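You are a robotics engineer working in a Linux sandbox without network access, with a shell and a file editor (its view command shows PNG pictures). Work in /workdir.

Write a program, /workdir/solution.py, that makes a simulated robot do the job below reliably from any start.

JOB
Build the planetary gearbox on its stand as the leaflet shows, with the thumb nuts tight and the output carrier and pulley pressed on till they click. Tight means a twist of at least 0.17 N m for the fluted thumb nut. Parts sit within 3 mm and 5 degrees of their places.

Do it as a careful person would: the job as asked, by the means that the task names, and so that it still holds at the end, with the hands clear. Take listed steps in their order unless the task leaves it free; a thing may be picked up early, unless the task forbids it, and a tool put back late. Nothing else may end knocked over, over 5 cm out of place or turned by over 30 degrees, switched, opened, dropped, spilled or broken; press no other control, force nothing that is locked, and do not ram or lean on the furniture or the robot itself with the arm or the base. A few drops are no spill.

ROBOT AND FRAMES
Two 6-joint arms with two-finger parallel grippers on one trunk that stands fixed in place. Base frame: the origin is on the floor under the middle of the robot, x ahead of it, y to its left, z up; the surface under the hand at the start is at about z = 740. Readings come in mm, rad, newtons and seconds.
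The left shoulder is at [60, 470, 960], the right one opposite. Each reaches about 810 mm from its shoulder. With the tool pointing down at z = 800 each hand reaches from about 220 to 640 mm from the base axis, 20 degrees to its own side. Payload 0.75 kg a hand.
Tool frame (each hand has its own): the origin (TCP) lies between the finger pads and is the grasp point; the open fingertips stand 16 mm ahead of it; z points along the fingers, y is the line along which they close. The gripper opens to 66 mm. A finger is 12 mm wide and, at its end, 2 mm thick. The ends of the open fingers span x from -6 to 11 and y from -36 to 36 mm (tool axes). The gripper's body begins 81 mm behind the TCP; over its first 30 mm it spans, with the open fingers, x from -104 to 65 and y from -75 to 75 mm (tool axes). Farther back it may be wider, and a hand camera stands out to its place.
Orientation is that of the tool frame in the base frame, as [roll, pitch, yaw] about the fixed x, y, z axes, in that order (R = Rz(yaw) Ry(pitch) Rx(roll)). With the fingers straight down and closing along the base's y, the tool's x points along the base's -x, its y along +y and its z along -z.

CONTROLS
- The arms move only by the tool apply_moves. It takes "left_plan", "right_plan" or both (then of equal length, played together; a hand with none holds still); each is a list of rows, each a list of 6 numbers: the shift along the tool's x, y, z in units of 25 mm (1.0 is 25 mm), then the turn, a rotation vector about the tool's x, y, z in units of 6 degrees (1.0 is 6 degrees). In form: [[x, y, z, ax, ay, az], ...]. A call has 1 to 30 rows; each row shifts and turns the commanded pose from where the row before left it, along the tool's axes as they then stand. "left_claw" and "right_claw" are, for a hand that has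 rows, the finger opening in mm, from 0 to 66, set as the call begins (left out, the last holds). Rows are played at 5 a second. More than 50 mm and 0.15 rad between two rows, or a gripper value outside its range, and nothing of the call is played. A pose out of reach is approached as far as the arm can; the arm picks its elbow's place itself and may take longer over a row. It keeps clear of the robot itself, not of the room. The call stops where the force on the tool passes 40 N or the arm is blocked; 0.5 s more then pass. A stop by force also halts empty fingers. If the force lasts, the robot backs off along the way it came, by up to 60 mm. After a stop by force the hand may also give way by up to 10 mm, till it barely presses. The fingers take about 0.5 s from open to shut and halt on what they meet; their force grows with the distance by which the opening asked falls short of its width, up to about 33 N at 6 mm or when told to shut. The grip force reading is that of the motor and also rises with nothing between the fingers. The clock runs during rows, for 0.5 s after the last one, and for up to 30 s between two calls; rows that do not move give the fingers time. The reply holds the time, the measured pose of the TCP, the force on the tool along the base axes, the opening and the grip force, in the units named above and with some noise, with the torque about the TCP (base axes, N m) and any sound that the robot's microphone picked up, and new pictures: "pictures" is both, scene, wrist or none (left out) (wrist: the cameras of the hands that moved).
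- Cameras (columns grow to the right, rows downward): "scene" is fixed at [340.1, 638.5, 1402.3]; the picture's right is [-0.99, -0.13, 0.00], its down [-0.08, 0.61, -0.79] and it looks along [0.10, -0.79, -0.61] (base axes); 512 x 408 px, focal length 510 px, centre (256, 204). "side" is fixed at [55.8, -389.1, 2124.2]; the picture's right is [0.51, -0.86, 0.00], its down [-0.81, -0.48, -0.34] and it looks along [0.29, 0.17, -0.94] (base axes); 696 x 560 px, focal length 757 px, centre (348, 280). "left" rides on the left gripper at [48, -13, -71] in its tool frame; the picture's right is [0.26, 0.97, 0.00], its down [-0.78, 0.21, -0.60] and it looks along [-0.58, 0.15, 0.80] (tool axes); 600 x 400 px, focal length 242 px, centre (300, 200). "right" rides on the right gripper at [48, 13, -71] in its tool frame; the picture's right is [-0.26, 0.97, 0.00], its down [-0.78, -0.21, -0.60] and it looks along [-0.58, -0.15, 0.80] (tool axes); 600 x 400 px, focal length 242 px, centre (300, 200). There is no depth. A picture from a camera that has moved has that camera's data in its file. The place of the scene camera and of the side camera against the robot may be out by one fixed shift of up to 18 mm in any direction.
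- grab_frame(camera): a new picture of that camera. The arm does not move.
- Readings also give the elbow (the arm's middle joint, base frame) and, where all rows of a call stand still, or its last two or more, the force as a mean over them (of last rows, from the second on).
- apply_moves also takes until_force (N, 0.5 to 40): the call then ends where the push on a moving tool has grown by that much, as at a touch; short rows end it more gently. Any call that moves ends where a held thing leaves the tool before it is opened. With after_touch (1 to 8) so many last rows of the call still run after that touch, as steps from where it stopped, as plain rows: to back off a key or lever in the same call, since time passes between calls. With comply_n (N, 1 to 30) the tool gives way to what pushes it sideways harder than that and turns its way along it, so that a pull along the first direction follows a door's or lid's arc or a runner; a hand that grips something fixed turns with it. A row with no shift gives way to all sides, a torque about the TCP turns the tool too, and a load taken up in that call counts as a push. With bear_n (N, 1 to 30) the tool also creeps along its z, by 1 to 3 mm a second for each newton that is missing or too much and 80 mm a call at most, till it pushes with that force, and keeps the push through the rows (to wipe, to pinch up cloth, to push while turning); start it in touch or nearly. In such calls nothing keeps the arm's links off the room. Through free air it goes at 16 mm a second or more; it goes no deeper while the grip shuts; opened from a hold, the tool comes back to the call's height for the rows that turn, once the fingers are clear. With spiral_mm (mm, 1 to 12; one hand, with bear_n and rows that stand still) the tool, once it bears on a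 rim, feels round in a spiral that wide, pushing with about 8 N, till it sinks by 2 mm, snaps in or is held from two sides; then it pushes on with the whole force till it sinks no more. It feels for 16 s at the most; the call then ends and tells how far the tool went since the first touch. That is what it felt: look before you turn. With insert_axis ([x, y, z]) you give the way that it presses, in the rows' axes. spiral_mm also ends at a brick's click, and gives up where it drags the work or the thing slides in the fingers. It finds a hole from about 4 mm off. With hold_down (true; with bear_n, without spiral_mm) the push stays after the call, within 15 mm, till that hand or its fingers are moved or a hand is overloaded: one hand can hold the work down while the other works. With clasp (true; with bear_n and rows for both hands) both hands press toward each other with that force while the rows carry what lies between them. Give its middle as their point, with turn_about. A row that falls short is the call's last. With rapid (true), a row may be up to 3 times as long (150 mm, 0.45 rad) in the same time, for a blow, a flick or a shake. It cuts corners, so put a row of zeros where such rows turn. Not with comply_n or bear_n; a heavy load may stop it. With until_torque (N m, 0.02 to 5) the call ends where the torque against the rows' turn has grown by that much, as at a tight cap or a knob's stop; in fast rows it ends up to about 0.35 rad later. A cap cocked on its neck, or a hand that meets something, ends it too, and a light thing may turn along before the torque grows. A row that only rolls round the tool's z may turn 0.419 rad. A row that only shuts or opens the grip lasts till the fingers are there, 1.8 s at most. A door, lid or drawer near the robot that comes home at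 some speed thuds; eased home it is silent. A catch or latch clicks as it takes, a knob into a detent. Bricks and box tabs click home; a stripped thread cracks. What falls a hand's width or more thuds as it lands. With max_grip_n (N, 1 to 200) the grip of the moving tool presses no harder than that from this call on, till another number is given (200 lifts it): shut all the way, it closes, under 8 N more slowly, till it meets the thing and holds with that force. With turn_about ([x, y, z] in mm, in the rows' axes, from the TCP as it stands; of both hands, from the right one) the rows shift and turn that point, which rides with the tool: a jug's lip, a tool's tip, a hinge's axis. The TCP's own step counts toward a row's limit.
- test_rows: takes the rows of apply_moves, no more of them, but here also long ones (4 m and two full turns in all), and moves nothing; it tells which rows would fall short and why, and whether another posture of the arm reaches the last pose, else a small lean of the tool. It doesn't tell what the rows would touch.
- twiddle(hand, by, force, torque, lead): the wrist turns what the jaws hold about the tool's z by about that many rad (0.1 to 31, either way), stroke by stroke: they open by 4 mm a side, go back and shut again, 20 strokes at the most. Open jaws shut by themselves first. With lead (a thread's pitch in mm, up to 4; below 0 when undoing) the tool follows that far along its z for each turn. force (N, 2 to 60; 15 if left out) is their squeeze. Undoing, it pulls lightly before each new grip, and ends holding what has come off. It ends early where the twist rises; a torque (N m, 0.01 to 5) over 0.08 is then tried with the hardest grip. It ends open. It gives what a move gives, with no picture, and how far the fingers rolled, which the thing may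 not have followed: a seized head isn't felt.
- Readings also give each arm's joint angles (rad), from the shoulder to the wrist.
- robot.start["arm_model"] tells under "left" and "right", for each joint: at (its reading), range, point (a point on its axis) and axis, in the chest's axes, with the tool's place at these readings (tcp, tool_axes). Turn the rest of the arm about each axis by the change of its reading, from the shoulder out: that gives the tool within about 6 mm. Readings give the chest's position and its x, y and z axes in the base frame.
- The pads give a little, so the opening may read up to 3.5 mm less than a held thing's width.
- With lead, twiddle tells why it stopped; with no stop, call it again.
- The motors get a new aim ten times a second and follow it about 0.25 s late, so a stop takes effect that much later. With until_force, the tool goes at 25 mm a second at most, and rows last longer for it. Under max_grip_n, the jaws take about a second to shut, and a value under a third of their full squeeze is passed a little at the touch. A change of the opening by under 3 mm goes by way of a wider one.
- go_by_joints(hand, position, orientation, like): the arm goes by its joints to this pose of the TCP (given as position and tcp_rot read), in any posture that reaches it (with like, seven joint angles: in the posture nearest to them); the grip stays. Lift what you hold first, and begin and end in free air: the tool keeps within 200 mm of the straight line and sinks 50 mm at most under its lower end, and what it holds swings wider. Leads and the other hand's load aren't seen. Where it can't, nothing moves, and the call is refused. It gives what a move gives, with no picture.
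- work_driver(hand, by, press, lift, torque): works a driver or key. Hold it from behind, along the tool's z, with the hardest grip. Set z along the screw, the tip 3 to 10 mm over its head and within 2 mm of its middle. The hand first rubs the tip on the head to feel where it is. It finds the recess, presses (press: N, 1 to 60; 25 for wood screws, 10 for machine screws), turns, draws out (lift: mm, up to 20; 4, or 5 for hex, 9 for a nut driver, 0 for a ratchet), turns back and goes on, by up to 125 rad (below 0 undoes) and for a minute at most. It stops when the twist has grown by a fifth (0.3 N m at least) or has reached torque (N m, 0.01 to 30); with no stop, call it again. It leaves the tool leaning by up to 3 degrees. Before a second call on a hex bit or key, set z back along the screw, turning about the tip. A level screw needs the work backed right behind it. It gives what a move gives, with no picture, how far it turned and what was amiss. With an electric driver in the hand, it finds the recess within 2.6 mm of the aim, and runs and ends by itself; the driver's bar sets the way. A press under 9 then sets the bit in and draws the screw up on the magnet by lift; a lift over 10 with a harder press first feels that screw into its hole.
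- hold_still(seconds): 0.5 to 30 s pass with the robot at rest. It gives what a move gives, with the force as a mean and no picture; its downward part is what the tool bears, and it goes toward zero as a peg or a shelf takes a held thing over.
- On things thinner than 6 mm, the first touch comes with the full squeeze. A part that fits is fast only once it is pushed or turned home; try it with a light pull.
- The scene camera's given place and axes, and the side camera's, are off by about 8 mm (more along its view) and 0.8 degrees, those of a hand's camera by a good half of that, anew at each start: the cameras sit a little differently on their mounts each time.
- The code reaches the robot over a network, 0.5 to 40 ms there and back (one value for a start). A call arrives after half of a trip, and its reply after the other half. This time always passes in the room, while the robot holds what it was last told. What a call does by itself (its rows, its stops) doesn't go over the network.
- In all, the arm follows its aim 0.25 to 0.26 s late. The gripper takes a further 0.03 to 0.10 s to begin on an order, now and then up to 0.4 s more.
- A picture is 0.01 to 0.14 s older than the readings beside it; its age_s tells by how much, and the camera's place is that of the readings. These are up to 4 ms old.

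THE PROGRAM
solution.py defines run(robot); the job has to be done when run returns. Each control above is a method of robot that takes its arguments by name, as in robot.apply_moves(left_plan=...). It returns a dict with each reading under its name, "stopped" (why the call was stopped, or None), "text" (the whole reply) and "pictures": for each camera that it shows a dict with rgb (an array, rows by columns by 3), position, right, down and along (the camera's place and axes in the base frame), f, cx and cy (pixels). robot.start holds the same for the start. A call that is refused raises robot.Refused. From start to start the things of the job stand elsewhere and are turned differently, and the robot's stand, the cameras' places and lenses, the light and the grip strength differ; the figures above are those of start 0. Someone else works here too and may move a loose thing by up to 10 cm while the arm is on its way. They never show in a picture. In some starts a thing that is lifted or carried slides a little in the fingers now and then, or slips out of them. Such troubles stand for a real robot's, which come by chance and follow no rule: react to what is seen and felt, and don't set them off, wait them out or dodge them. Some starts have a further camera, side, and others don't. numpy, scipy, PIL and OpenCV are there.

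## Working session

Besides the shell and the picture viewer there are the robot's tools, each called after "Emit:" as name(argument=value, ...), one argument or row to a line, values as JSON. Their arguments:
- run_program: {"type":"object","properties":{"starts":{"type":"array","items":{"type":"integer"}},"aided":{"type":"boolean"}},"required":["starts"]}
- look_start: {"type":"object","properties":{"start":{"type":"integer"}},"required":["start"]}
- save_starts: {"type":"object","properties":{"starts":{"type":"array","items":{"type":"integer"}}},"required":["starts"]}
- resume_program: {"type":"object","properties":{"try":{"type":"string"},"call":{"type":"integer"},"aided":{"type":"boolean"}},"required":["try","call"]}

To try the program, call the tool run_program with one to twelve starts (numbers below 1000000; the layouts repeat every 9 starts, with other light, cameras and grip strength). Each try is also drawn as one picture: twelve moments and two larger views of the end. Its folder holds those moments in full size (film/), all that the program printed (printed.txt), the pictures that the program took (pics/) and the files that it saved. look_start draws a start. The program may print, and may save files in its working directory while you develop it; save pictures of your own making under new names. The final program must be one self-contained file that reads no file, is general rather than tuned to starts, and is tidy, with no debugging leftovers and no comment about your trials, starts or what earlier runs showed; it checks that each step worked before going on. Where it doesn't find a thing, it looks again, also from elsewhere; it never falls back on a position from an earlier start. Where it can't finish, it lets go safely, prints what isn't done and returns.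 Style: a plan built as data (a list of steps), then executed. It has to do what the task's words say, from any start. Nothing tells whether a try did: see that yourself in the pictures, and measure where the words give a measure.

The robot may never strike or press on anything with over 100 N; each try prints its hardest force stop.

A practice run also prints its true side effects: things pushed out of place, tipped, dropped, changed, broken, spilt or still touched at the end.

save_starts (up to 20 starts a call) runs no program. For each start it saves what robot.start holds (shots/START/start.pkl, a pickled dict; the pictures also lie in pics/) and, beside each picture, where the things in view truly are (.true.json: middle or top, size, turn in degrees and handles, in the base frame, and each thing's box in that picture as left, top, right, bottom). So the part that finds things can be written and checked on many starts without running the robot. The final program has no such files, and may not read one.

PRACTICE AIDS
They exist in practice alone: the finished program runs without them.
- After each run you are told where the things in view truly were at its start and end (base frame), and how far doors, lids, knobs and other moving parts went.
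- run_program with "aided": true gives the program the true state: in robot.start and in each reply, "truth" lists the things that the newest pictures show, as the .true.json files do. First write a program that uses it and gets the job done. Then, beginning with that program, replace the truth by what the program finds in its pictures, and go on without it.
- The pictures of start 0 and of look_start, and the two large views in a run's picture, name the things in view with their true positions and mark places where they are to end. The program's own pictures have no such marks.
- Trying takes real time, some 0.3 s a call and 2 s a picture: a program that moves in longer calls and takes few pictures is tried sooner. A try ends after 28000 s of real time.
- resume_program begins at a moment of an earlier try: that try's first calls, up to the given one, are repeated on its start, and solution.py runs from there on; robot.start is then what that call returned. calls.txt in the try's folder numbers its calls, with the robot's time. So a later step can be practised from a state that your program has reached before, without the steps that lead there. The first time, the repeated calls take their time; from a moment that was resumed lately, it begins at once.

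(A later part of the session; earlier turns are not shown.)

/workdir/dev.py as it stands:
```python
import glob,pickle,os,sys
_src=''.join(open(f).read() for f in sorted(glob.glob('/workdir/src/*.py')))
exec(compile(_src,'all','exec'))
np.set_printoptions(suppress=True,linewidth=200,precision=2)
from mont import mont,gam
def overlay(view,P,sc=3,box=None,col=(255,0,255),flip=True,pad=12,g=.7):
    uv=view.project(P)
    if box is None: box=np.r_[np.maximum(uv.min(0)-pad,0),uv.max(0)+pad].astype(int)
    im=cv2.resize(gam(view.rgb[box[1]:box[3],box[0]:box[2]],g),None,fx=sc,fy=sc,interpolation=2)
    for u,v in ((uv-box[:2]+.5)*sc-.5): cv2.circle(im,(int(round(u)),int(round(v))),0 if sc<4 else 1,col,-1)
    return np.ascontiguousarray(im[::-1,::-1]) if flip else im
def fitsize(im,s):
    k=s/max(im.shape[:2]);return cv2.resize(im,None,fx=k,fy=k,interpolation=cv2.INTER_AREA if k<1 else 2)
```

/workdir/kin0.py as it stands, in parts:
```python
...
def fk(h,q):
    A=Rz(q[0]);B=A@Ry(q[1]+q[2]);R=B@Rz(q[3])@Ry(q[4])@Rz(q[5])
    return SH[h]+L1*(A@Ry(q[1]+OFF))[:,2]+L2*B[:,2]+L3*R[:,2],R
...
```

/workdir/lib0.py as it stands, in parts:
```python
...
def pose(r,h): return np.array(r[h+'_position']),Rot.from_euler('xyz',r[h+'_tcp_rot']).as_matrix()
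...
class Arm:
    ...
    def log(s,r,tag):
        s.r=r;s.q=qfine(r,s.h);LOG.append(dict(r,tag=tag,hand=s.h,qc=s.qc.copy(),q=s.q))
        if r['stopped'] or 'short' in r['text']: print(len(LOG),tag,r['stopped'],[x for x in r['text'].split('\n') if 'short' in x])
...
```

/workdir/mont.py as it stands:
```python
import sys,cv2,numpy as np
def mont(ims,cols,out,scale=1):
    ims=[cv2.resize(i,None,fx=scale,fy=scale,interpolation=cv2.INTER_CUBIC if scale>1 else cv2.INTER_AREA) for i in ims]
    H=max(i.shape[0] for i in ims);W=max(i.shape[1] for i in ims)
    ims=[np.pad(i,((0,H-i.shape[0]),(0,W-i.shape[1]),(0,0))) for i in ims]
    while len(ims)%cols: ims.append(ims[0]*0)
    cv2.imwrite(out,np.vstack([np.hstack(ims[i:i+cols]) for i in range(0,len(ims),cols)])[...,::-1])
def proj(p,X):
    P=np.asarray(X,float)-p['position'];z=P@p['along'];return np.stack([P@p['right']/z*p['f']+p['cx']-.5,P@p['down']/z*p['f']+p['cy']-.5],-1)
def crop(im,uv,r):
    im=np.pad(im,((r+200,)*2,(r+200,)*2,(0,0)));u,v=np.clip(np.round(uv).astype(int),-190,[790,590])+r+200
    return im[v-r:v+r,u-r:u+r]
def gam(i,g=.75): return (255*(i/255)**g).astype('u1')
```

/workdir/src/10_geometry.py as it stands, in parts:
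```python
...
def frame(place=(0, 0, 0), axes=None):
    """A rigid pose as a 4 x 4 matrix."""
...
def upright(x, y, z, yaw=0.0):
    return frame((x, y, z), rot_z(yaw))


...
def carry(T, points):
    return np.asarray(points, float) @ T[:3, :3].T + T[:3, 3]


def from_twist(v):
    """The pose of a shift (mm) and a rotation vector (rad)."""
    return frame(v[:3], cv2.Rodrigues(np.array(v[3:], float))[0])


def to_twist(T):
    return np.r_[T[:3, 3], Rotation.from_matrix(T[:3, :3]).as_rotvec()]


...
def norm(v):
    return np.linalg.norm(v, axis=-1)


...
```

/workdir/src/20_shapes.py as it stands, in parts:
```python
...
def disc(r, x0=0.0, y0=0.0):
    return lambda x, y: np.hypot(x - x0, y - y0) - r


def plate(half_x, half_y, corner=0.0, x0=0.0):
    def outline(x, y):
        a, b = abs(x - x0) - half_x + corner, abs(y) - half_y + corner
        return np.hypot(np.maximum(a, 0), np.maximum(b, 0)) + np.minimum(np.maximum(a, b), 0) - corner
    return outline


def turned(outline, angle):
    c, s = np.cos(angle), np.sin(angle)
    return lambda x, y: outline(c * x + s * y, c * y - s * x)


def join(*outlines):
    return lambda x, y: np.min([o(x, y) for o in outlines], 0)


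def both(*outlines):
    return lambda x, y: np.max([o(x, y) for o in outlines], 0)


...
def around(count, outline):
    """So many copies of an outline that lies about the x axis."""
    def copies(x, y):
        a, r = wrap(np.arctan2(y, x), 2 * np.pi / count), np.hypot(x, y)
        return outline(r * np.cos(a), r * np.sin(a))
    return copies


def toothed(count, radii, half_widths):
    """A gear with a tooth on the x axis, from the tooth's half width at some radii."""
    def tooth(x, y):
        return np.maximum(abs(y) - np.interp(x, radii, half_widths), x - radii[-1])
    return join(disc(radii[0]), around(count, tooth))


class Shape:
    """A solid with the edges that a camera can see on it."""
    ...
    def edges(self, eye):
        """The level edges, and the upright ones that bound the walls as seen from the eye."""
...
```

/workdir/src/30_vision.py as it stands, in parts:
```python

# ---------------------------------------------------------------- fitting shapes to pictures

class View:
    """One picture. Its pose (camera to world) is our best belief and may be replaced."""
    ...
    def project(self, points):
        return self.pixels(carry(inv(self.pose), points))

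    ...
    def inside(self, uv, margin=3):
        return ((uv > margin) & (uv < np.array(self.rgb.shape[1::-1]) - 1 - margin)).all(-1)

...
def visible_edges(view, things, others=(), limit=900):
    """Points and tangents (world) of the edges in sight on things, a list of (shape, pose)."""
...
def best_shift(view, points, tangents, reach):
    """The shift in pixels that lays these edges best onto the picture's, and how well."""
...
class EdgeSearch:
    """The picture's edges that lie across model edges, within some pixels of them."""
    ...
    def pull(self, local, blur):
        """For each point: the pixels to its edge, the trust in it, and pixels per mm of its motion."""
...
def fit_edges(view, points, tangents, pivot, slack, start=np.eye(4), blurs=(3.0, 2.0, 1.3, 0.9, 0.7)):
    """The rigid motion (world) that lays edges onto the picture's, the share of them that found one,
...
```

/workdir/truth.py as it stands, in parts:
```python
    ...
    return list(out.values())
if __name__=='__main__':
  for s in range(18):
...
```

View /workdir/v/a.png

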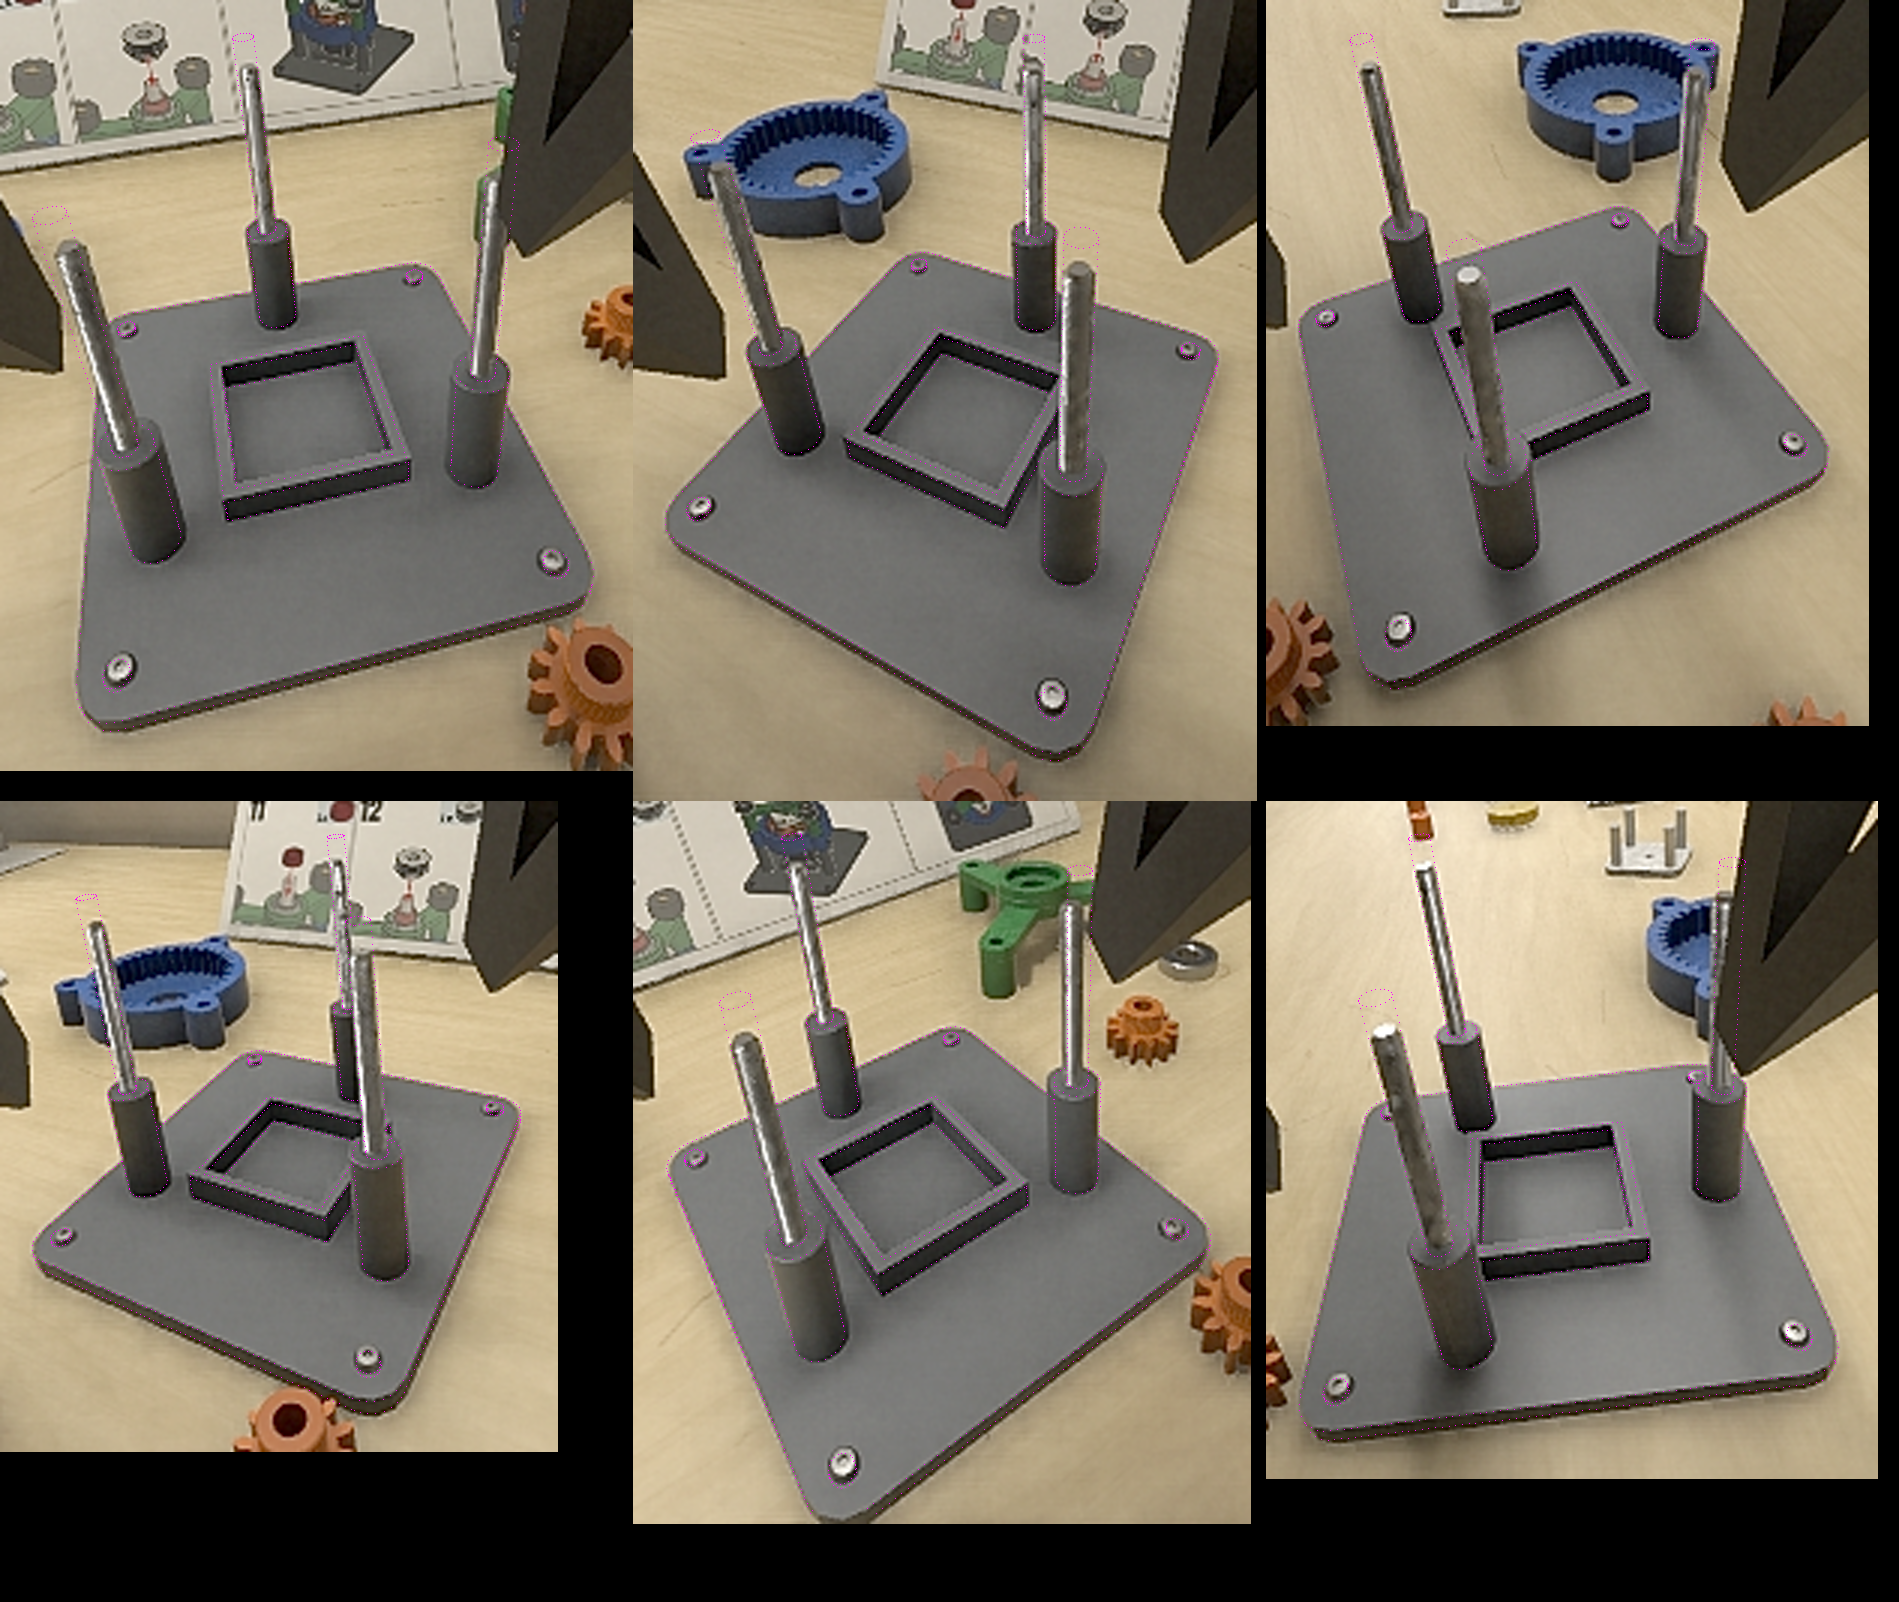

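```bash
cd /workdir; cat > bundle.py <<'E'
from dev import *
from scipy.spatial import cKDTree
D=dict(stand=dict(R=50.5,t=4,hx=65,hy=61,cr=9,ph=12,po=25,pi=21.6,sh=42,sr=6.5,th=102,tr=2.9,sx=57,sy=53,scr=3,sch=5.5),
 motor=dict(h1=8,h2=30,h3=38,h4=40,h5=62,a=21.15,c=27,a2=20.8,c2=25,hr=1.5,hR=21.92,br=11,sr=2.5),
 ring=dict(R=50.5,f=3,h=21,ro=44,lr=7,ri=11.5,hr=3.3,t0=34.4,t1=38.5,w0=2.3,w1=.8),
 carrier=dict(P=24,a=24.4,c=7.4,t=5,h=31,hr=2.8,pr=3),
 sun=dict(h1=10,h2=19,hub=7.3,b=2.7,r0=9.3,r1=13.6,w0=1.35,w1=1.45,w2=1.3,w3=.85,w4=.5),
 planet=dict(h1=10,h2=19,hub=7.3,b=3.3,r0=9.3,r1=13.6,w0=1.35,w1=1.45,w2=1.3,w3=.85,w4=.5),
 output=dict(P=24,a=24.4,c=7.4,t=6,h=50.5,hr=3.3,sr=5),
 bridge=dict(R=50.5,h1=22,h2=28,h3=31,h4=36,lr=7,ar=7,hr=3.3,ro=16.5,ri=6,rp=13.3),
 nut=dict(h1=3,h2=15,r1=7,b=3,r=10.9,am=1.1,ins=4.5),
 bearing=dict(h=8,r=13,b=5.2,m1=11.3,m2=7.3),collar=dict(h=8,r=8.5,b=5.3),
 pulley=dict(h1=4,h2=5,h3=15,h4=16,r0=9,r=14,r2=11.5,b=5.1))
if os.path.exists('dims.pkl'): 
    for k,v in pickle.load(open('dims.pkl','rb')).items(): D[k].update(v)
class O:
    def __init__(s,d): s.__dict__.update(d)
def build(n,d):
    p=O(d)
    lugs=lambda r: around(3,disc(r,p.R));arms=lambda r: around(3,plate((p.R+r)/2,r,r-.01,(p.R+r)/2));pins=lambda r:around(4,disc(r,p.P))
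    ch=lambda h,a: both(plate(h,h),turned(plate(a,a),np.pi/4))
    if n=='stand': return Shape([(0,p.t,plate(p.hx,p.hy,p.cr)),(p.t,p.ph,cut(plate(p.po,p.po),plate(p.pi,p.pi))),(p.t,p.sh,lugs(p.sr)),(p.sh,p.th,lugs(p.tr)),(p.t,p.sch,lambda x,y:np.hypot(abs(x)-p.sx,abs(y)-p.sy)-p.scr)],size=70,turns=1,spacing=1.6)
    if n=='motor': return Shape([(0,p.h1,ch(p.a,p.c)),(p.h1,p.h2,ch(p.a2,p.c2)),(p.h2,p.h3,cut(ch(p.a,p.c),turned(around(4,disc(p.hr,p.hR)),np.pi/4))),(p.h3,p.h4,disc(p.br)),(p.h4,p.h5,disc(p.sr))],[(p.h1,ch(p.a-.3,p.c-.3)),(p.h2,ch(p.a,p.c))][1:],size=24,turns=4)
    if n=='ring':
        it=toothed(36,(p.t0,p.t1),(p.w0,p.w1));o=join(disc(p.ro),arms(p.lr))
        return Shape([(0,p.f,cut(o,disc(p.ri),lugs(p.hr))),(p.f,p.h,cut(o,it,lugs(p.hr)))],size=60,turns=3,spacing=1.2)
    if n in('carrier','output'): sq=turned(plate(p.a,p.a,p.c),np.pi/4)
    if n=='carrier': return Shape([(0,p.t,cut(sq,disc(p.hr))),(p.t,p.h,pins(p.pr))],size=33,turns=4)
    if n=='output': return Shape([(0,p.t,cut(sq,pins(p.hr))),(p.t,p.h,disc(p.sr))],size=33,turns=4)
    if n in('sun','planet'):
        t=toothed(12,(p.r0,11.3,12,13,p.r1),(p.w0,p.w1,p.w2,p.w3,p.w4));return Shape([(0,p.h1,cut(t,disc(p.b))),(p.h1,p.h2,cut(disc(p.hub),disc(p.b)))],size=15,turns=12,spacing=.6)
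    if n=='bridge': return Shape([(0,p.h1,cut(lugs(p.lr),lugs(p.hr))),(p.h1,p.h2,cut(join(arms(p.ar),disc(p.ro)),lugs(p.hr),disc(p.ri))),(p.h2,p.h3,cut(disc(p.ro),disc(p.ri))),(p.h3,p.h4,cut(disc(p.ro),disc(p.rp)))],size=60,turns=3,spacing=1.2)
    if n=='nut':
        fl=lambda x,y:np.hypot(x,y)-p.r-p.am*(1-2*abs(np.sin(4*np.arctan2(y,x)))**1.3)
        return Shape([(0,p.h1,cut(disc(p.r1),disc(p.b))),(p.h1,p.h2,cut(fl,disc(p.b)))],[(p.h2,disc(p.ins))],size=14,turns=8,spacing=.6)
    if n=='bearing': return Shape([(0,p.h,cut(disc(p.r),disc(p.b)))],[(p.h,disc(p.m1)),(p.h,disc(p.m2))],size=14,spacing=.7)
    if n=='collar': return Shape([(0,p.h,cut(disc(p.r),disc(p.b)))],size=10,spacing=.6)
    if n=='pulley': return Shape([(a,b,cut(disc(r),disc(p.b))) for a,b,r in((0,p.h1,p.r0),(p.h1,p.h2,p.r),(p.h2,p.h3,p.r2),(p.h3,p.h4,p.r))],size=15,spacing=.7)
if __name__=='__main__':
  L=[l for l in pickle.load(open('runs/009_start0/log.pkl','rb')) if l['tag'] and l['tag'].split()[0] not in('grip','gap')]
  S={n:build(n,d) for n,d in D.items()}
  blind={}
  for h in('left','right'):
    m=np.percentile([l['pictures'][h]['rgb'].max(2) for l in L if l['hand']==h],85,axis=0)<75
    m[:135]=0;blind[h]=np.where(cv2.dilate(m.astype('u1'),np.ones((7,7)))>0,0,1e4)
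  V=[]
  for l in L:
    v=View(l['pictures'][l['hand']]);v.blind=blind[l['hand']];v.tag=l['tag'];v.l=l;V.append(v)
  if os.path.exists('bstate.pkl'):
    parts,poses=pickle.load(open('bstate.pkl','rb'))
    for v,p in zip(V,poses): v.pose=p
  else:
    parts=[['stand',535,-94,0],['sun',351,-125,-113],['motor',408,-50,-55],['ring',632.5,43,2],['carrier',616,197,-69],['bridge',641.5,-227,2],['bearing',575,-262,0],['collar',474,-424,0],['planet',453,-200,68],['planet',440,-275,150],['planet',450,-138,18],['planet',548,-204,87],['output',557,-354,-91],['pulley',342,-339,0],['nut',633,-425,-78],['nut',706,-447,-114],['nut',435,-505,-64]]
    parts=[[n,np.array([x,y,rad(a)])] for n,x,y,a in parts]
    W=[(S[n],upright(p[0],p[1],740,p[2])) for n,p in parts]
    for v in V:
        th=[w for w in W if norm(w[1][:3,3]-v.pose[:3,3])<330 and v.inside(v.project(w[1][:3,3]),-40)]
        P,T=visible_edges(v,th);best=None
        for roll in(-5,-3,-1,1,3,5):
          for dz in(-12,-6,0,6):
            v.pose=v.given@from_twist([0,0,dz,0,0,rad(roll)]);s,sc=best_shift(v,P,T,26)
            if best is None or sc>best[0]: best=sc,v.pose@from_twist([0,0,0,s[1]/v.f,-s[0]/v.f,0])
        v.pose=best[1]
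        for it in range(2):
            P,T=visible_edges(v,th);M,q,_=fit_edges(v,P,T,v.pose,[10]*3+[.1]*3,blurs=(4,3,2,1.5,1));v.pose=inv(M)@v.pose
        e=to_twist(inv(v.given)@v.pose);print(v.tag,round(q,2),e[:3],deg(e[3:]))
    # yaw search per part
    for pt,w in zip(parts,W):
        sh=w[0]
        if sh.turns>2:
            vs=sorted([v for v in V if v.inside(v.project(w[1][:3,3]),20)],key=lambda v:norm(v.pose[:3,3]-w[1][:3,3]))[:3];b=[]
            for a in np.arange(0,sh.period,sh.period/(8 if sh.turns>4 else 24)):
                b.append((sum(best_shift(v,*visible_edges(v,[(sh,w[1]@upright(0,0,0,a))]),5)[1] for v in vs),a))
            print(pt[0],deg(max(b)[1]),max(b)[0]);pt[1][2]+=max(b)[1]
    pickle.dump((parts,[v.pose for v in V]),open('bstate.pkl','wb'));pickle.dump([p[1].copy() for p in parts],open('bprior.pkl','wb'))
  prior=pickle.load(open('bprior.pkl','rb'))
  keys=[(n,k) for n in D for k in D[n]]
  for blur in map(float,sys.argv[1:]):
    S={n:build(n,d) for n,d in D.items()};Sd={(n,k):build(n,{**D[n],k:D[n][k]+.25}) for n,k in keys}
    W=[(S[n],upright(p[0],p[1],740,p[2])) for n,p in parts]
    nv,npart=len(V),len(parts);N=6*nv+3*npart+len(keys);obs=[]
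    for iv,v in enumerate(V):
        for ip,(n,p) in enumerate(parts):
            w=W[ip];dist=norm(w[1][:3,3]-v.pose[:3,3])
            if dist>330 or not v.inside(v.project(w[1][:3,3]),-30): continue
            P,T=visible_edges(v,[w],[x for x in W if x is not w and norm(x[1][:3,3]-v.pose[:3,3])<dist+60])
            if len(P)<20: continue
            b=inv(v.pose);loc=carry(b,P);es=EdgeSearch(v,loc,T@b[:3,:3].T,int(2.5*blur+1.5))
            Pl,Tl=carry(inv(w[1]),P),T@w[1][:3,:3];eye=carry(inv(w[1]),v.pose[:3,3]);B=[];idx=[]
            for k in D[n]:
                e=Sd[n,k].edges(eye);e0=S[n].edges(eye)
                f=lambda P,T:np.c_[P,2*abs(T)]
                d,j=cKDTree(f(e[:,:3],e[:,3:6])).query(f(Pl,Tl));dp=e[j,:3]-Pl;tt=Tl+e[j,3:6]*np.sign((Tl*e[j,3:6]).sum(1))[:,None];tt/=norm(tt)[:,None]+1e-9
                dp-=tt*(dp*tt).sum(1)[:,None];dp[(norm(dp)>.6)|(norm(dp)<.03)]=0
                B.append(dp/.25@w[1][:3,:3].T);idx.append(6*nv+3*npart+keys.index((n,k)))
            c=v.pose[:3,3]
            B=[-np.tile(a,(len(P),1)) for a in np.eye(3)]+[-np.cross(a,P-c) for a in np.eye(3)]+[np.tile(a,(len(P),1)) for a in np.eye(3)[:2]]+[np.cross(UP,P-w[1][:3,3])]+B
            idx=list(range(6*iv,6*iv+6))+list(range(6*nv+3*ip,6*nv+3*ip+3))+idx
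            obs.append((es,loc,np.array(B)@b[:3,:3].T,np.array(idx),min(1,(130/dist)**2)))
    x=np.zeros(N)
    for it in range(6):
        H=np.zeros((N,N));g=np.zeros(N);tot=0;cnt=0
        for es,loc,B,idx,wt in obs:
            gap,tr,sl=es.pull(loc+np.tensordot(x[idx],B,1),blur);J=np.einsum('kni,ni->nk',B,sl);w=tr*wt/blur**2*.2
            H[np.ix_(idx,idx)]+=J.T@(J*w[:,None]);g[idx]+=J.T@(w*gap);tot+=(tr*(abs(gap)<.8)).sum();cnt+=len(tr)
        lam=np.r_[np.tile([.01]*3+[100]*3,nv),np.tile([.1,.1,100],npart),np.full(len(keys),4.)];H+=np.diag(lam);g-=lam*x
        for ip,(n,p) in enumerate(parts):
            if n not in('stand','ring','bridge'):
                for a in(0,1): i=6*nv+3*ip+a;H[i,i]+=40;g[i]+=40*(prior[ip][a]-p[a]-x[i])
        x+=np.linalg.solve(H,g)
    for iv,v in enumerate(V): d=x[6*iv:6*iv+6];v.pose=frame(v.pose[:3,3]+d[:3],from_twist(d)[:3,:3]@v.pose[:3,:3])
    for ip,pt in enumerate(parts): pt[1]=pt[1]+x[6*nv+3*ip:6*nv+3*ip+3]
    for (n,k),d in zip(keys,x[6*nv+3*npart:]): D[n][k]+=d
    print('blur',blur,tot/cnt,flush=True)
    pickle.dump((parts,[v.pose for v in V]),open('bstate.pkl','wb'));pickle.dump(D,open('dims.pkl','wb'))
  for n in D: print(n,{k:round(float(v),2) for k,v in D[n].items()})
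  print([(n,(p-q)[:2].round(1).tolist(),round(deg(p[2]),1)) for (n,p),q in zip(parts,prior)])
E
rm -f bstate.pkl dims.pkl; time python3 bundle.py 2 1.5 1 0.8 2>&1 | cut -c1-330 | awk 'NR%4==0 || NR>58'
```

```text
pulley 0 28 130 0.73 [-4.08 -2.87 -8.45] [-0.64  3.17 -2.83]
sun 0 10 130 0.7 [-1.84 -2.04 -6.44] [-0.93  1.32 -3.54]
sun 0 40 145 0.72 [ 1.37 -2.16 -6.88] [-0.33  3.11 -2.45]
planet 0 28 135 0.67 [-1.2  -3.74 -7.8 ] [-0.83  2.47 -3.16]
collar 0 10 125 0.64 [-7.4  -3.82 -7.39] [-0.98  1.94 -3.64]
collar 0 40 135 0.67 [-2.72 -3.39 -8.95] [-0.55  3.28 -2.59]
nut 0 28 130 0.7 [-5.67 -2.84 -9.46] [-0.93  2.1  -3.86]
out 0 10 150 0.71 [-4.54 -4.44 -7.24] [-1.17  0.9  -3.17]
out 0 40 170 0.66 [-2.11 -2.09 -9.49] [-0.42  3.   -2.53]
bearing 30 28 150 0.59 [-3.48 -3.65 -7.37] [ 0.05  1.17 -4.08]
bridge 0 28 150 0.52 [-7.45  1.66 -6.33] [ 0.55  3.62 -2.77]
motor -30 28 160 0.7 [ -0.91  -3.62 -11.05] [-0.9   2.85 -2.2 ]
stand 0 10 205 0.52 [ -6.84 -11.98  -7.01] [-3.01  0.81 -3.64]
stand 0 35 245 0.58 [ 1.14 -0.46 -6.55] [-0.08  1.79 -3.56]
carrier 0 10 140 0.65 [-1.04 -1.19 -8.6 ] [1.69 1.12 0.61]
carrier -30 28 150 0.63 [-1.61 -1.03 -8.46] [ 2.59 -0.49 -0.64]
carrier 0 28 150 0.63 [-1.93 -1.53 -7.69] [2.6  0.99 0.75]
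carrier 30 28 150 0.6 [-2.73 -2.07 -4.89] [0.62 2.12 1.78]
carrier 0 40 160 0.66 [-2.07 -3.62 -6.99] [2.51 0.74 0.97]
ring -30 28 185 0.55 [ 0.63 -4.36 -9.28] [ 2.87  0.06 -0.46]
ring 0 28 150 0.4 [ 3.27 -1.15 -7.67] [ 3.09  0.66 -2.06]
ring 30 28 190 0.56 [-0.58 -1.91 -4.42] [1.21 1.73 1.35]
ring 0 40 160 0.54 [ 0.91 -3.01 -6.03] [2.95 0.94 1.01]
sun 0.0 0.7744928747415543
motor 0.0 0.8772327601909637
ring 5.0 0.42872926592826843
carrier 0.0 0.6505671888589859
bridge 0.0 0.5024338811635971
planet 0.0 0.7173039466142654
planet 0.0 0.797775387763977
planet 0.0 -0.48238644003868103
planet 0.0 0.8352207988500595
output 0.0 0.6611955612897873
nut 0.0 -1.7749997973442078
nut 0.0 -1.7892112880945206
nut 0.0 0.8770212531089783
blur 2.0 0.5997377944261665
blur 1.5 0.6321909847250743
blur 1.0 0.6165192383493892
blur 0.8 0.6075580195413134
stand {'R': 49.95, 't': 5.73, 'hx': 65.98, 'hy': 61.94, 'cr': 10.31, 'ph': 15.53, 'po': 25.38, 'pi': 21.47, 'sh': 43.77, 'sr': 7.29, 'th': 100.8, 'tr': 2.47, 'sx': 56.33, 'sy': 52.56, 'scr': 2.28, 'sch': 5.55}
motor {'h1': 8.83, 'h2': 29.46, 'h3': 37.64, 'h4': 39.37, 'h5': 61.07, 'a': 21.12, 'c': 26.92, 'a2': 21.1, 'c2': 25.08, 'hr': 1.19, 'hR': 21.87, 'br': 10.78, 'sr': 2.32}
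ring {'R': 51.1, 'f': 4.43, 'h': 20.6, 'ro': 44.2, 'lr': 6.76, 'ri': 11.54, 'hr': 3.94, 't0': 34.81, 't1': 38.36, 'w0': 2.75, 'w1': 0.65}
carrier {'P': 24.08, 'a': 24.54, 'c': 7.65, 't': 4.82, 'h': 30.17, 'hr': 2.56, 'pr': 3.41}
sun {'h1': 9.77, 'h2': 18.55, 'hub': 7.3, 'b': 2.57, 'r0': 9.43, 'r1': 13.6, 'w0': 1.47, 'w1': 1.39, 'w2': 1.25, 'w3': 0.82, 'w4': 0.34}
planet {'h1': 9.77, 'h2': 18.53, 'hub': 7.33, 'b': 3.52, 'r0': 9.47, 'r1': 13.6, 'w0': 1.54, 'w1': 1.34, 'w2': 1.26, 'w3': 0.84, 'w4': 0.44}
output {'P': 23.95, 'a': 24.51, 'c': 8.04, 't': 6.82, 'h': 49.37, 'hr': 3.63, 'sr': 4.91}
bridge {'R': 49.96, 'h1': 19.66, 'h2': 25.71, 'h3': 29.79, 'h4': 35.18, 'lr': 7.79, 'ar': 7.97, 'hr': 3.29, 'ro': 17.81, 'ri': 6.24, 'rp': 13.04}
nut {'h1': 3.55, 'h2': 14.63, 'r1': 7.39, 'b': 3.23, 'r': 11.32, 'am': 0.6, 'ins': 4.45}
bearing {'h': 7.77, 'r': 12.73, 'b': 5.66, 'm1': 10.91, 'm2': 7.47}
collar {'h': 7.27, 'r': 8.39, 'b': 5.26}
pulley {'h1': 4.9, 'h2': 5.43, 'h3': 15.11, 'h4': 15.05, 'r0': 7.96, 'r': 14.33, 'r2': 13.96, 'b': 5.11}
[('stand', [-0.0, 3.5], np.float64(-0.0)), ('sun', [0.1, 0.1], np.float64(-113.1)), ('motor', [-0.3, -0.0], np.float64(-55.4)), ('ring', [-0.5, -0.7], np.float64(6.8)), ('carrier', [-0.0, -0.0], np.float64(-68.8)), ('bridge', [0.1, -0.5], np.float64(1.4)), ('bearing', [-0.3, 0.1], np.float64(0.0)), ('collar', [0.4, 0.2], np.floa
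real	1m47.286s
user	1m45.948s
sys	0m2.244s
```

```bash
cd /workdir; sed -i 's/it=toothed(36,(p.t0,p.t1),(p.w0,p.w1))/it=turned(toothed(36,(p.t0,p.t1),(p.w0,p.w1)),rad(5))/' bundle.py; python3 - <<'E'
import pickle,numpy as np
D=pickle.load(open('dims.pkl','rb'));D['ring'].update(R=50,lr=7.8,hr=3.3);D['pulley'].update(h1=4.6,h2=5.6,h3=14.7,h4=15.7,r=14,r2=11.8);pickle.dump(D,open('dims.pkl','wb'))
parts,poses=pickle.load(open('bstate.pkl','rb'));parts[3][1][2]=np.radians(1.8);pickle.dump((parts,poses),open('bstate.pkl','wb'))
E
python3 bundle.py 1.2 0.8 0.7 | cut -c1-330 | head -15
cat > /tmp/f.py <<'E'
import sys;sys.path.insert(0,'/workdir')
from bundle import *
L=[l for l in pickle.load(open('runs/009_start0/log.pkl','rb')) if l['tag'] and l['tag'].split()[0] not in('grip','gap')]
parts,poses=pickle.load(open('bstate.pkl','rb'));ims=[]
for n,ip,tag in(('pulley',13,'pulley 0 28'),('pulley',13,'pulley 0 40'),('planet',9,'planet 0 10'),('nut',16,'nut 0 28'),('bearing',6,'bearing 0 28'),('output',12,'out 0 28'),('motor',2,'motor 0 40'),('carrier',4,'carrier 0 28'),('bridge',5,'bridge 0 40'),('bridge',5,'bridge 0 28'),('ring',3,'ring -30'),('ring',3,'ring 0 40')):
    i=[l['tag'].startswith(tag) for l in L].index(True);v=View(L[i]['pictures'][L[i]['hand']],poses[i]);p=parts[ip][1]
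    P,T=visible_edges(v,[(build(n,D[n]),upright(p[0],p[1],740,p[2]))]);sc=int(430/np.ptp(v.project(P),axis=0).max()+.3);ims.append(fitsize(overlay(v,P,sc,pad=4),420))
mont(ims,4,'v/a.png')
print('errors in world frame')
for l,p in list(zip(L,poses))[::3]:
    v=View(l['pictures'][l['hand']]);print(l['hand'][0],l['q'],p[:3,3]-v.given[:3,3],deg(Rotation.from_matrix(p[:3,:3]@v.given[:3,:3].T).as_rotvec()))
E
python3 /tmp/f.py
```

```text
blur 1.2 0.6344768631678578
blur 0.8 0.6090316293040486
blur 0.7 0.5995094249955013
stand {'R': 49.95, 't': 5.79, 'hx': 65.98, 'hy': 61.96, 'cr': 10.8, 'ph': 15.66, 'po': 25.42, 'pi': 21.44, 'sh': 43.85, 'sr': 7.29, 'th': 100.91, 'tr': 2.53, 'sx': 56.33, 'sy': 52.56, 'scr': 2.28, 'sch': 5.55}
motor {'h1': 8.91, 'h2': 29.57, 'h3': 37.72, 'h4': 39.53, 'h5': 61.05, 'a': 21.13, 'c': 26.91, 'a2': 21.08, 'c2': 25.11, 'hr': 1.2, 'hR': 21.87, 'br': 10.86, 'sr': 2.35}
ring {'R': 50.19, 'f': 4.78, 'h': 20.85, 'ro': 44.2, 'lr': 7.98, 'ri': 11.6, 'hr': 3.27, 't0': 34.85, 't1': 38.57, 'w0': 2.58, 'w1': 0.76}
carrier {'P': 24.12, 'a': 24.61, 'c': 7.82, 't': 4.85, 'h': 30.2, 'hr': 2.55, 'pr': 3.41}
sun {'h1': 9.8, 'h2': 18.56, 'hub': 7.31, 'b': 2.57, 'r0': 9.5, 'r1': 13.61, 'w0': 1.5, 'w1': 1.39, 'w2': 1.28, 'w3': 0.84, 'w4': 0.36}
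planet {'h1': 9.79, 'h2': 18.55, 'hub': 7.33, 'b': 3.53, 'r0': 9.44, 'r1': 13.62, 'w0': 1.47, 'w1': 1.36, 'w2': 1.27, 'w3': 0.85, 'w4': 0.43}
output {'P': 23.94, 'a': 24.51, 'c': 8.03, 't': 6.85, 'h': 49.36, 'hr': 3.63, 'sr': 4.93}
bridge {'R': 49.97, 'h1': 19.72, 'h2': 25.77, 'h3': 29.93, 'h4': 35.23, 'lr': 7.81, 'ar': 7.98, 'hr': 3.31, 'ro': 17.82, 'ri': 6.24, 'rp': 12.99}
nut {'h1': 3.58, 'h2': 14.66, 'r1': 7.4, 'b': 3.22, 'r': 11.33, 'am': 0.6, 'ins': 4.46}
bearing {'h': 7.83, 'r': 12.69, 'b': 5.69, 'm1': 10.91, 'm2': 7.49}
collar {'h': 7.28, 'r': 8.39, 'b': 5.26}
pulley {'h1': 5.38, 'h2': 7.0, 'h3': 15.7, 'h4': 14.75, 'r0': 7.15, 'r': 14.39, 'r2': 12.97, 'b': 5.11}
errors in world frame
r [ 0.43  0.37  2.06 -0.    0.9  -0.  ] [-5.05 -5.8   5.74] [-1.19 -1.14  3.67]
r [ 0.43  0.11  2.66 -0.03 -0.1   0.02] [-7.98 -5.72  0.11] [-0.84 -1.45  3.93]
r [ 0.87  0.72  1.38 -0.    1.23 -0.  ] [-3.47 -5.38  4.1 ] [-0.3  -1.84  3.02]
r [ 0.87  0.38  2.15  0.02  0.15 -0.03] [-5.65 -4.4   0.94] [-0.58 -1.81  3.43]
r [ 0.47  0.65  1.52 -0.    1.16 -0.  ] [-5.97 -4.88  5.31] [-1.4  -1.31  3.1 ]
r [ 0.47  0.33  2.25  0.06  0.1  -0.07] [-7.85 -4.53  0.62] [-1.29 -1.43  3.88]
r [ 0.11  0.64  1.57 -0.    1.12 -0.  ] [-5.79  0.62 10.22] [-4.03  0.58  3.18]
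r [ 0.11  0.34  2.28  0.02  0.07 -0.03] [-10.13  -4.29   0.7 ] [-1.33 -1.01  4.03]
r [-0.1   0.53  1.77  0.    1.03 -0.01] [ 4.12 -5.26  8.24] [-1.1   5.88  3.73]
r [-0.1   0.25  2.42  0.61  0.02 -0.62] [-10.71  -3.59   0.91] [-2.09 -0.42  3.58]
r [ 0.23  0.9   0.95 -0.    1.49 -0.  ] [-8.14 -4.12  3.86] [-1.75 -1.24  2.48]
r [ 0.23  0.42  1.96 -0.01  0.31  0.  ] [-9.25 -3.62  0.96] [-1.97 -1.18  3.28]
r [ 0.38  0.74  1.32  0.    0.92 -0.  ] [-8.15 -5.26  2.74] [-1.66 -1.59  2.97]
r [ 0.25  0.61  1.66  0.55  0.57 -1.08] [-3.58 -7.68  0.16] [-2.43 -1.75  2.89]
r [ 0.5   0.86  1.15 -0.39  0.8   0.86] [-12.67   0.62   1.36] [-1.46 -1.27  2.97]
r [ 0.39  0.68  1.6   0.02  0.21 -0.02] [-9.16 -3.02 -0.89] [-1.87 -1.6   3.13]
r [ 0.88  0.47  1.82  0.01  0.41 -0.01] [-5.03 -5.07  0.51] [-0.87 -2.25  3.31]
r [ 0.67  0.73  1.07 -0.    1.2   0.  ] [-6.23 -5.21  2.21] [-1.41 -2.06  2.37]
r [ 0.51  0.63  1.26  0.29  1.05 -0.97] [ 0.77 -5.86  1.92] [-1.92 -2.25  2.09]
r [ 0.42  0.78  1.07  0.44  1.24 -1.42] [ 3.46 -4.28  0.51] [-1.94 -2.4   2.06]
l [-0.45  0.74  1.42 -0.01  0.52  0.01] [-7.42  1.33  1.89] [ 1.4   2.33 -0.21]
l [-0.51  1.11  0.57 -0.32  1.1   0.73] [-5.76  8.84  0.82] [ 2.14  1.97 -0.5 ]
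l [-0.64  0.94  1.15  0.01  0.41 -0.01] [-6.23  3.41 -2.89] [1.95 1.72 0.16]
```

View /workdir/v/a.png

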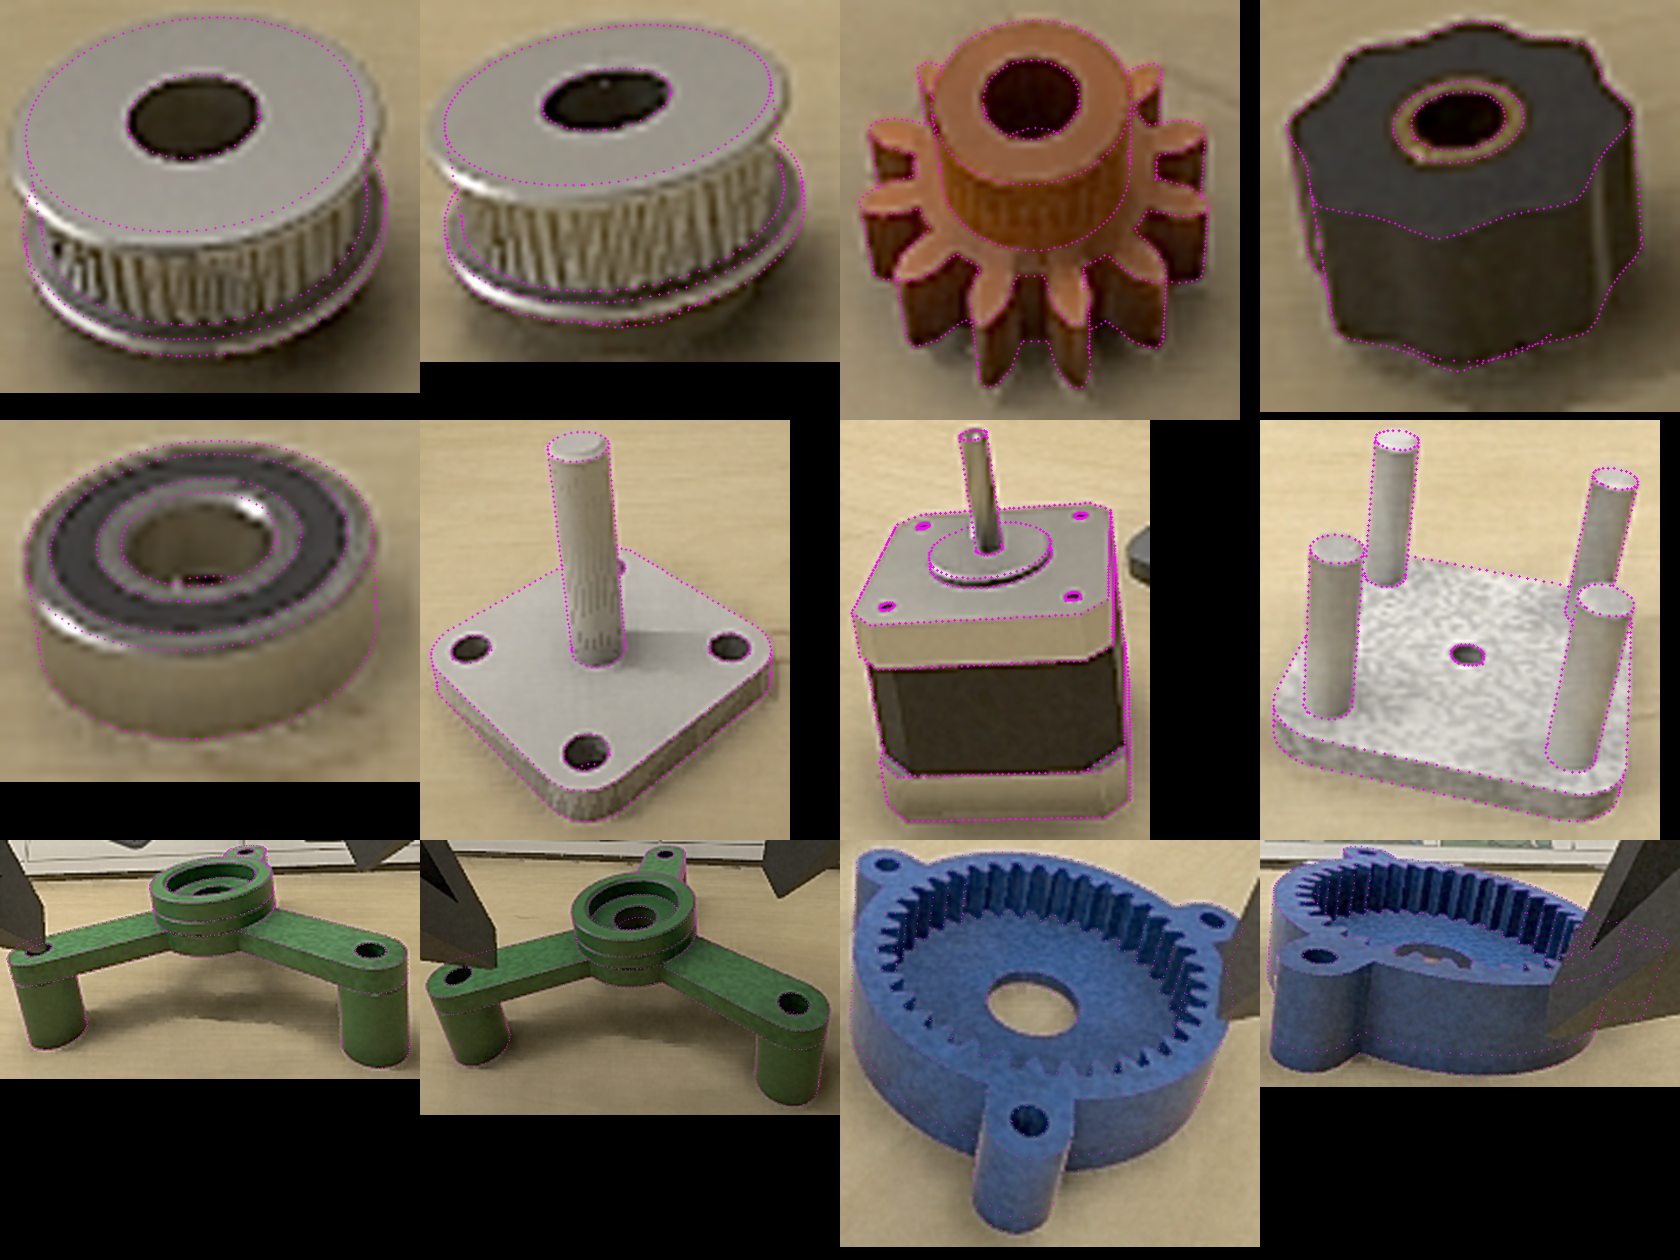

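```bash
cd /workdir; cat > /tmp/f.py <<'E'
import sys;sys.path.insert(0,'/workdir')
from dev import *
from kin0 import fk,jac
from scipy.optimize import least_squares
L=[l for l in pickle.load(open('runs/009_start0/log.pkl','rb')) if l['tag'] and l['tag'].split()[0] not in('grip','gap')]
parts,poses=pickle.load(open('bstate.pkl','rb'))
R=[(l,p) for l,p in zip(L,poses) if l['hand']=='right']
ms=[inv(frame(*fk('right',l['q'])))@View(l['pictures']['right']).given for l,p in R]
print('given mount',np.mean([m[:3,3] for m in ms],0),np.std([m[:3,3] for m in ms],0)); M0=ms[5];print(np.round(M0,4).tolist())
def grav(q):
    f=lambda q:1.5*(np.cos(q[1]+.197)*153)+1.0*(np.cos(q[1]+.197)*306+np.cos(q[1]+q[2])*150)+1.0*(fk('right',q)[0]-120*fk('right',q)[1][:,2])[2]
    return np.array([-(f(q+d*1e-5)-f(q))/1e-5 for d in np.eye(6)])*9.81e-3
for l,p in R: l['g']=grav(l['q'])
def res(x,mode):
    out=[]
    for l,p in R:
        q=l['q']+x[:6]*1e-3
        if mode>0: q=q+x[12:18]*1e-3*l['g']
        if mode>1: q=q+x[18:24]*1e-3*np.tanh((l['qc']-l['q']+[0,.02,0,0,0,0])/.003)
        C=frame(*fk('right',q))@M0@from_twist(x[6:12]*[1,1,1,1e-3,1e-3,1e-3])
        tip=frame((0,0,120));a,b=C@tip,p@tip
        out.append(np.r_[b[:3,3]-a[:3,3],deg(Rotation.from_matrix(b[:3,:3]@a[:3,:3].T).as_rotvec())])
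    return np.array(out)
for mode in(0,1,2):
    s=least_squares(lambda x:np.r_[(res(x,mode)*[1,1,1,3,3,3]).ravel(),x/np.r_[[50]*6,[5]*3,[10]*3,[10]*12]*.5],np.zeros(24),loss='soft_l1',f_scale=.7)
    r=res(s.x,mode);print(mode,s.x.reshape(4,6),'\n',np.median(abs(r),0)*1.48)
print(np.array([l['g'] for l,p in R])[::12])
E
python3 /tmp/f.py
```

```text
given mount [ 47.58  12.6  -70.  ] [0.28 0.45 0.2 ]
[[-0.2556, -0.7754, -0.5774, 47.6991], [0.9668, -0.2044, -0.1536, 12.6558], [0.0011, -0.5975, 0.8019, -69.9862], [0.0, 0.0, 0.0, 1.0]]
0 [[ 17.29  -2.84   3.66 -39.31 -17.98 -16.25]
 [ -5.45  -3.38  -8.47   5.11  -2.14  -1.31]
 [  0.     0.     0.     0.     0.     0.  ]
 [  0.     0.     0.     0.     0.     0.  ]] 
 [0.61 1.55 0.46 0.15 0.12 0.12]
1 [[ 17.47 -10.86   7.33 -39.44 -17.45 -16.01]
 [ -5.55  -3.97  -7.85   5.61  -2.23  -1.35]
 [  0.     0.61  -0.76   8.45   1.58   0.  ]
 [  0.     0.     0.     0.     0.     0.  ]] 
 [0.59 1.58 0.3  0.11 0.14 0.1 ]
2 [[ 17.53 -10.28   7.1  -39.26 -17.51 -16.15]
 [ -5.56  -3.93  -7.85   5.36  -2.21  -1.34]
 [ -0.     0.55  -0.69   7.2    1.71  -0.  ]
 [  0.1    0.14  -0.26  -0.45  -0.47  -0.12]] 
 [0.61 1.59 0.21 0.11 0.13 0.1 ]
[[-0.    7.19  2.74  0.   -0.15 -0.  ]
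 [-0.    9.68  3.51  0.   -0.14 -0.  ]
 [-0.    8.62  3.16 -0.   -0.14 -0.  ]
 [-0.   10.66  4.02 -0.    0.12 -0.  ]
 [-0.    8.76  3.69 -0.    0.34 -0.  ]]
```

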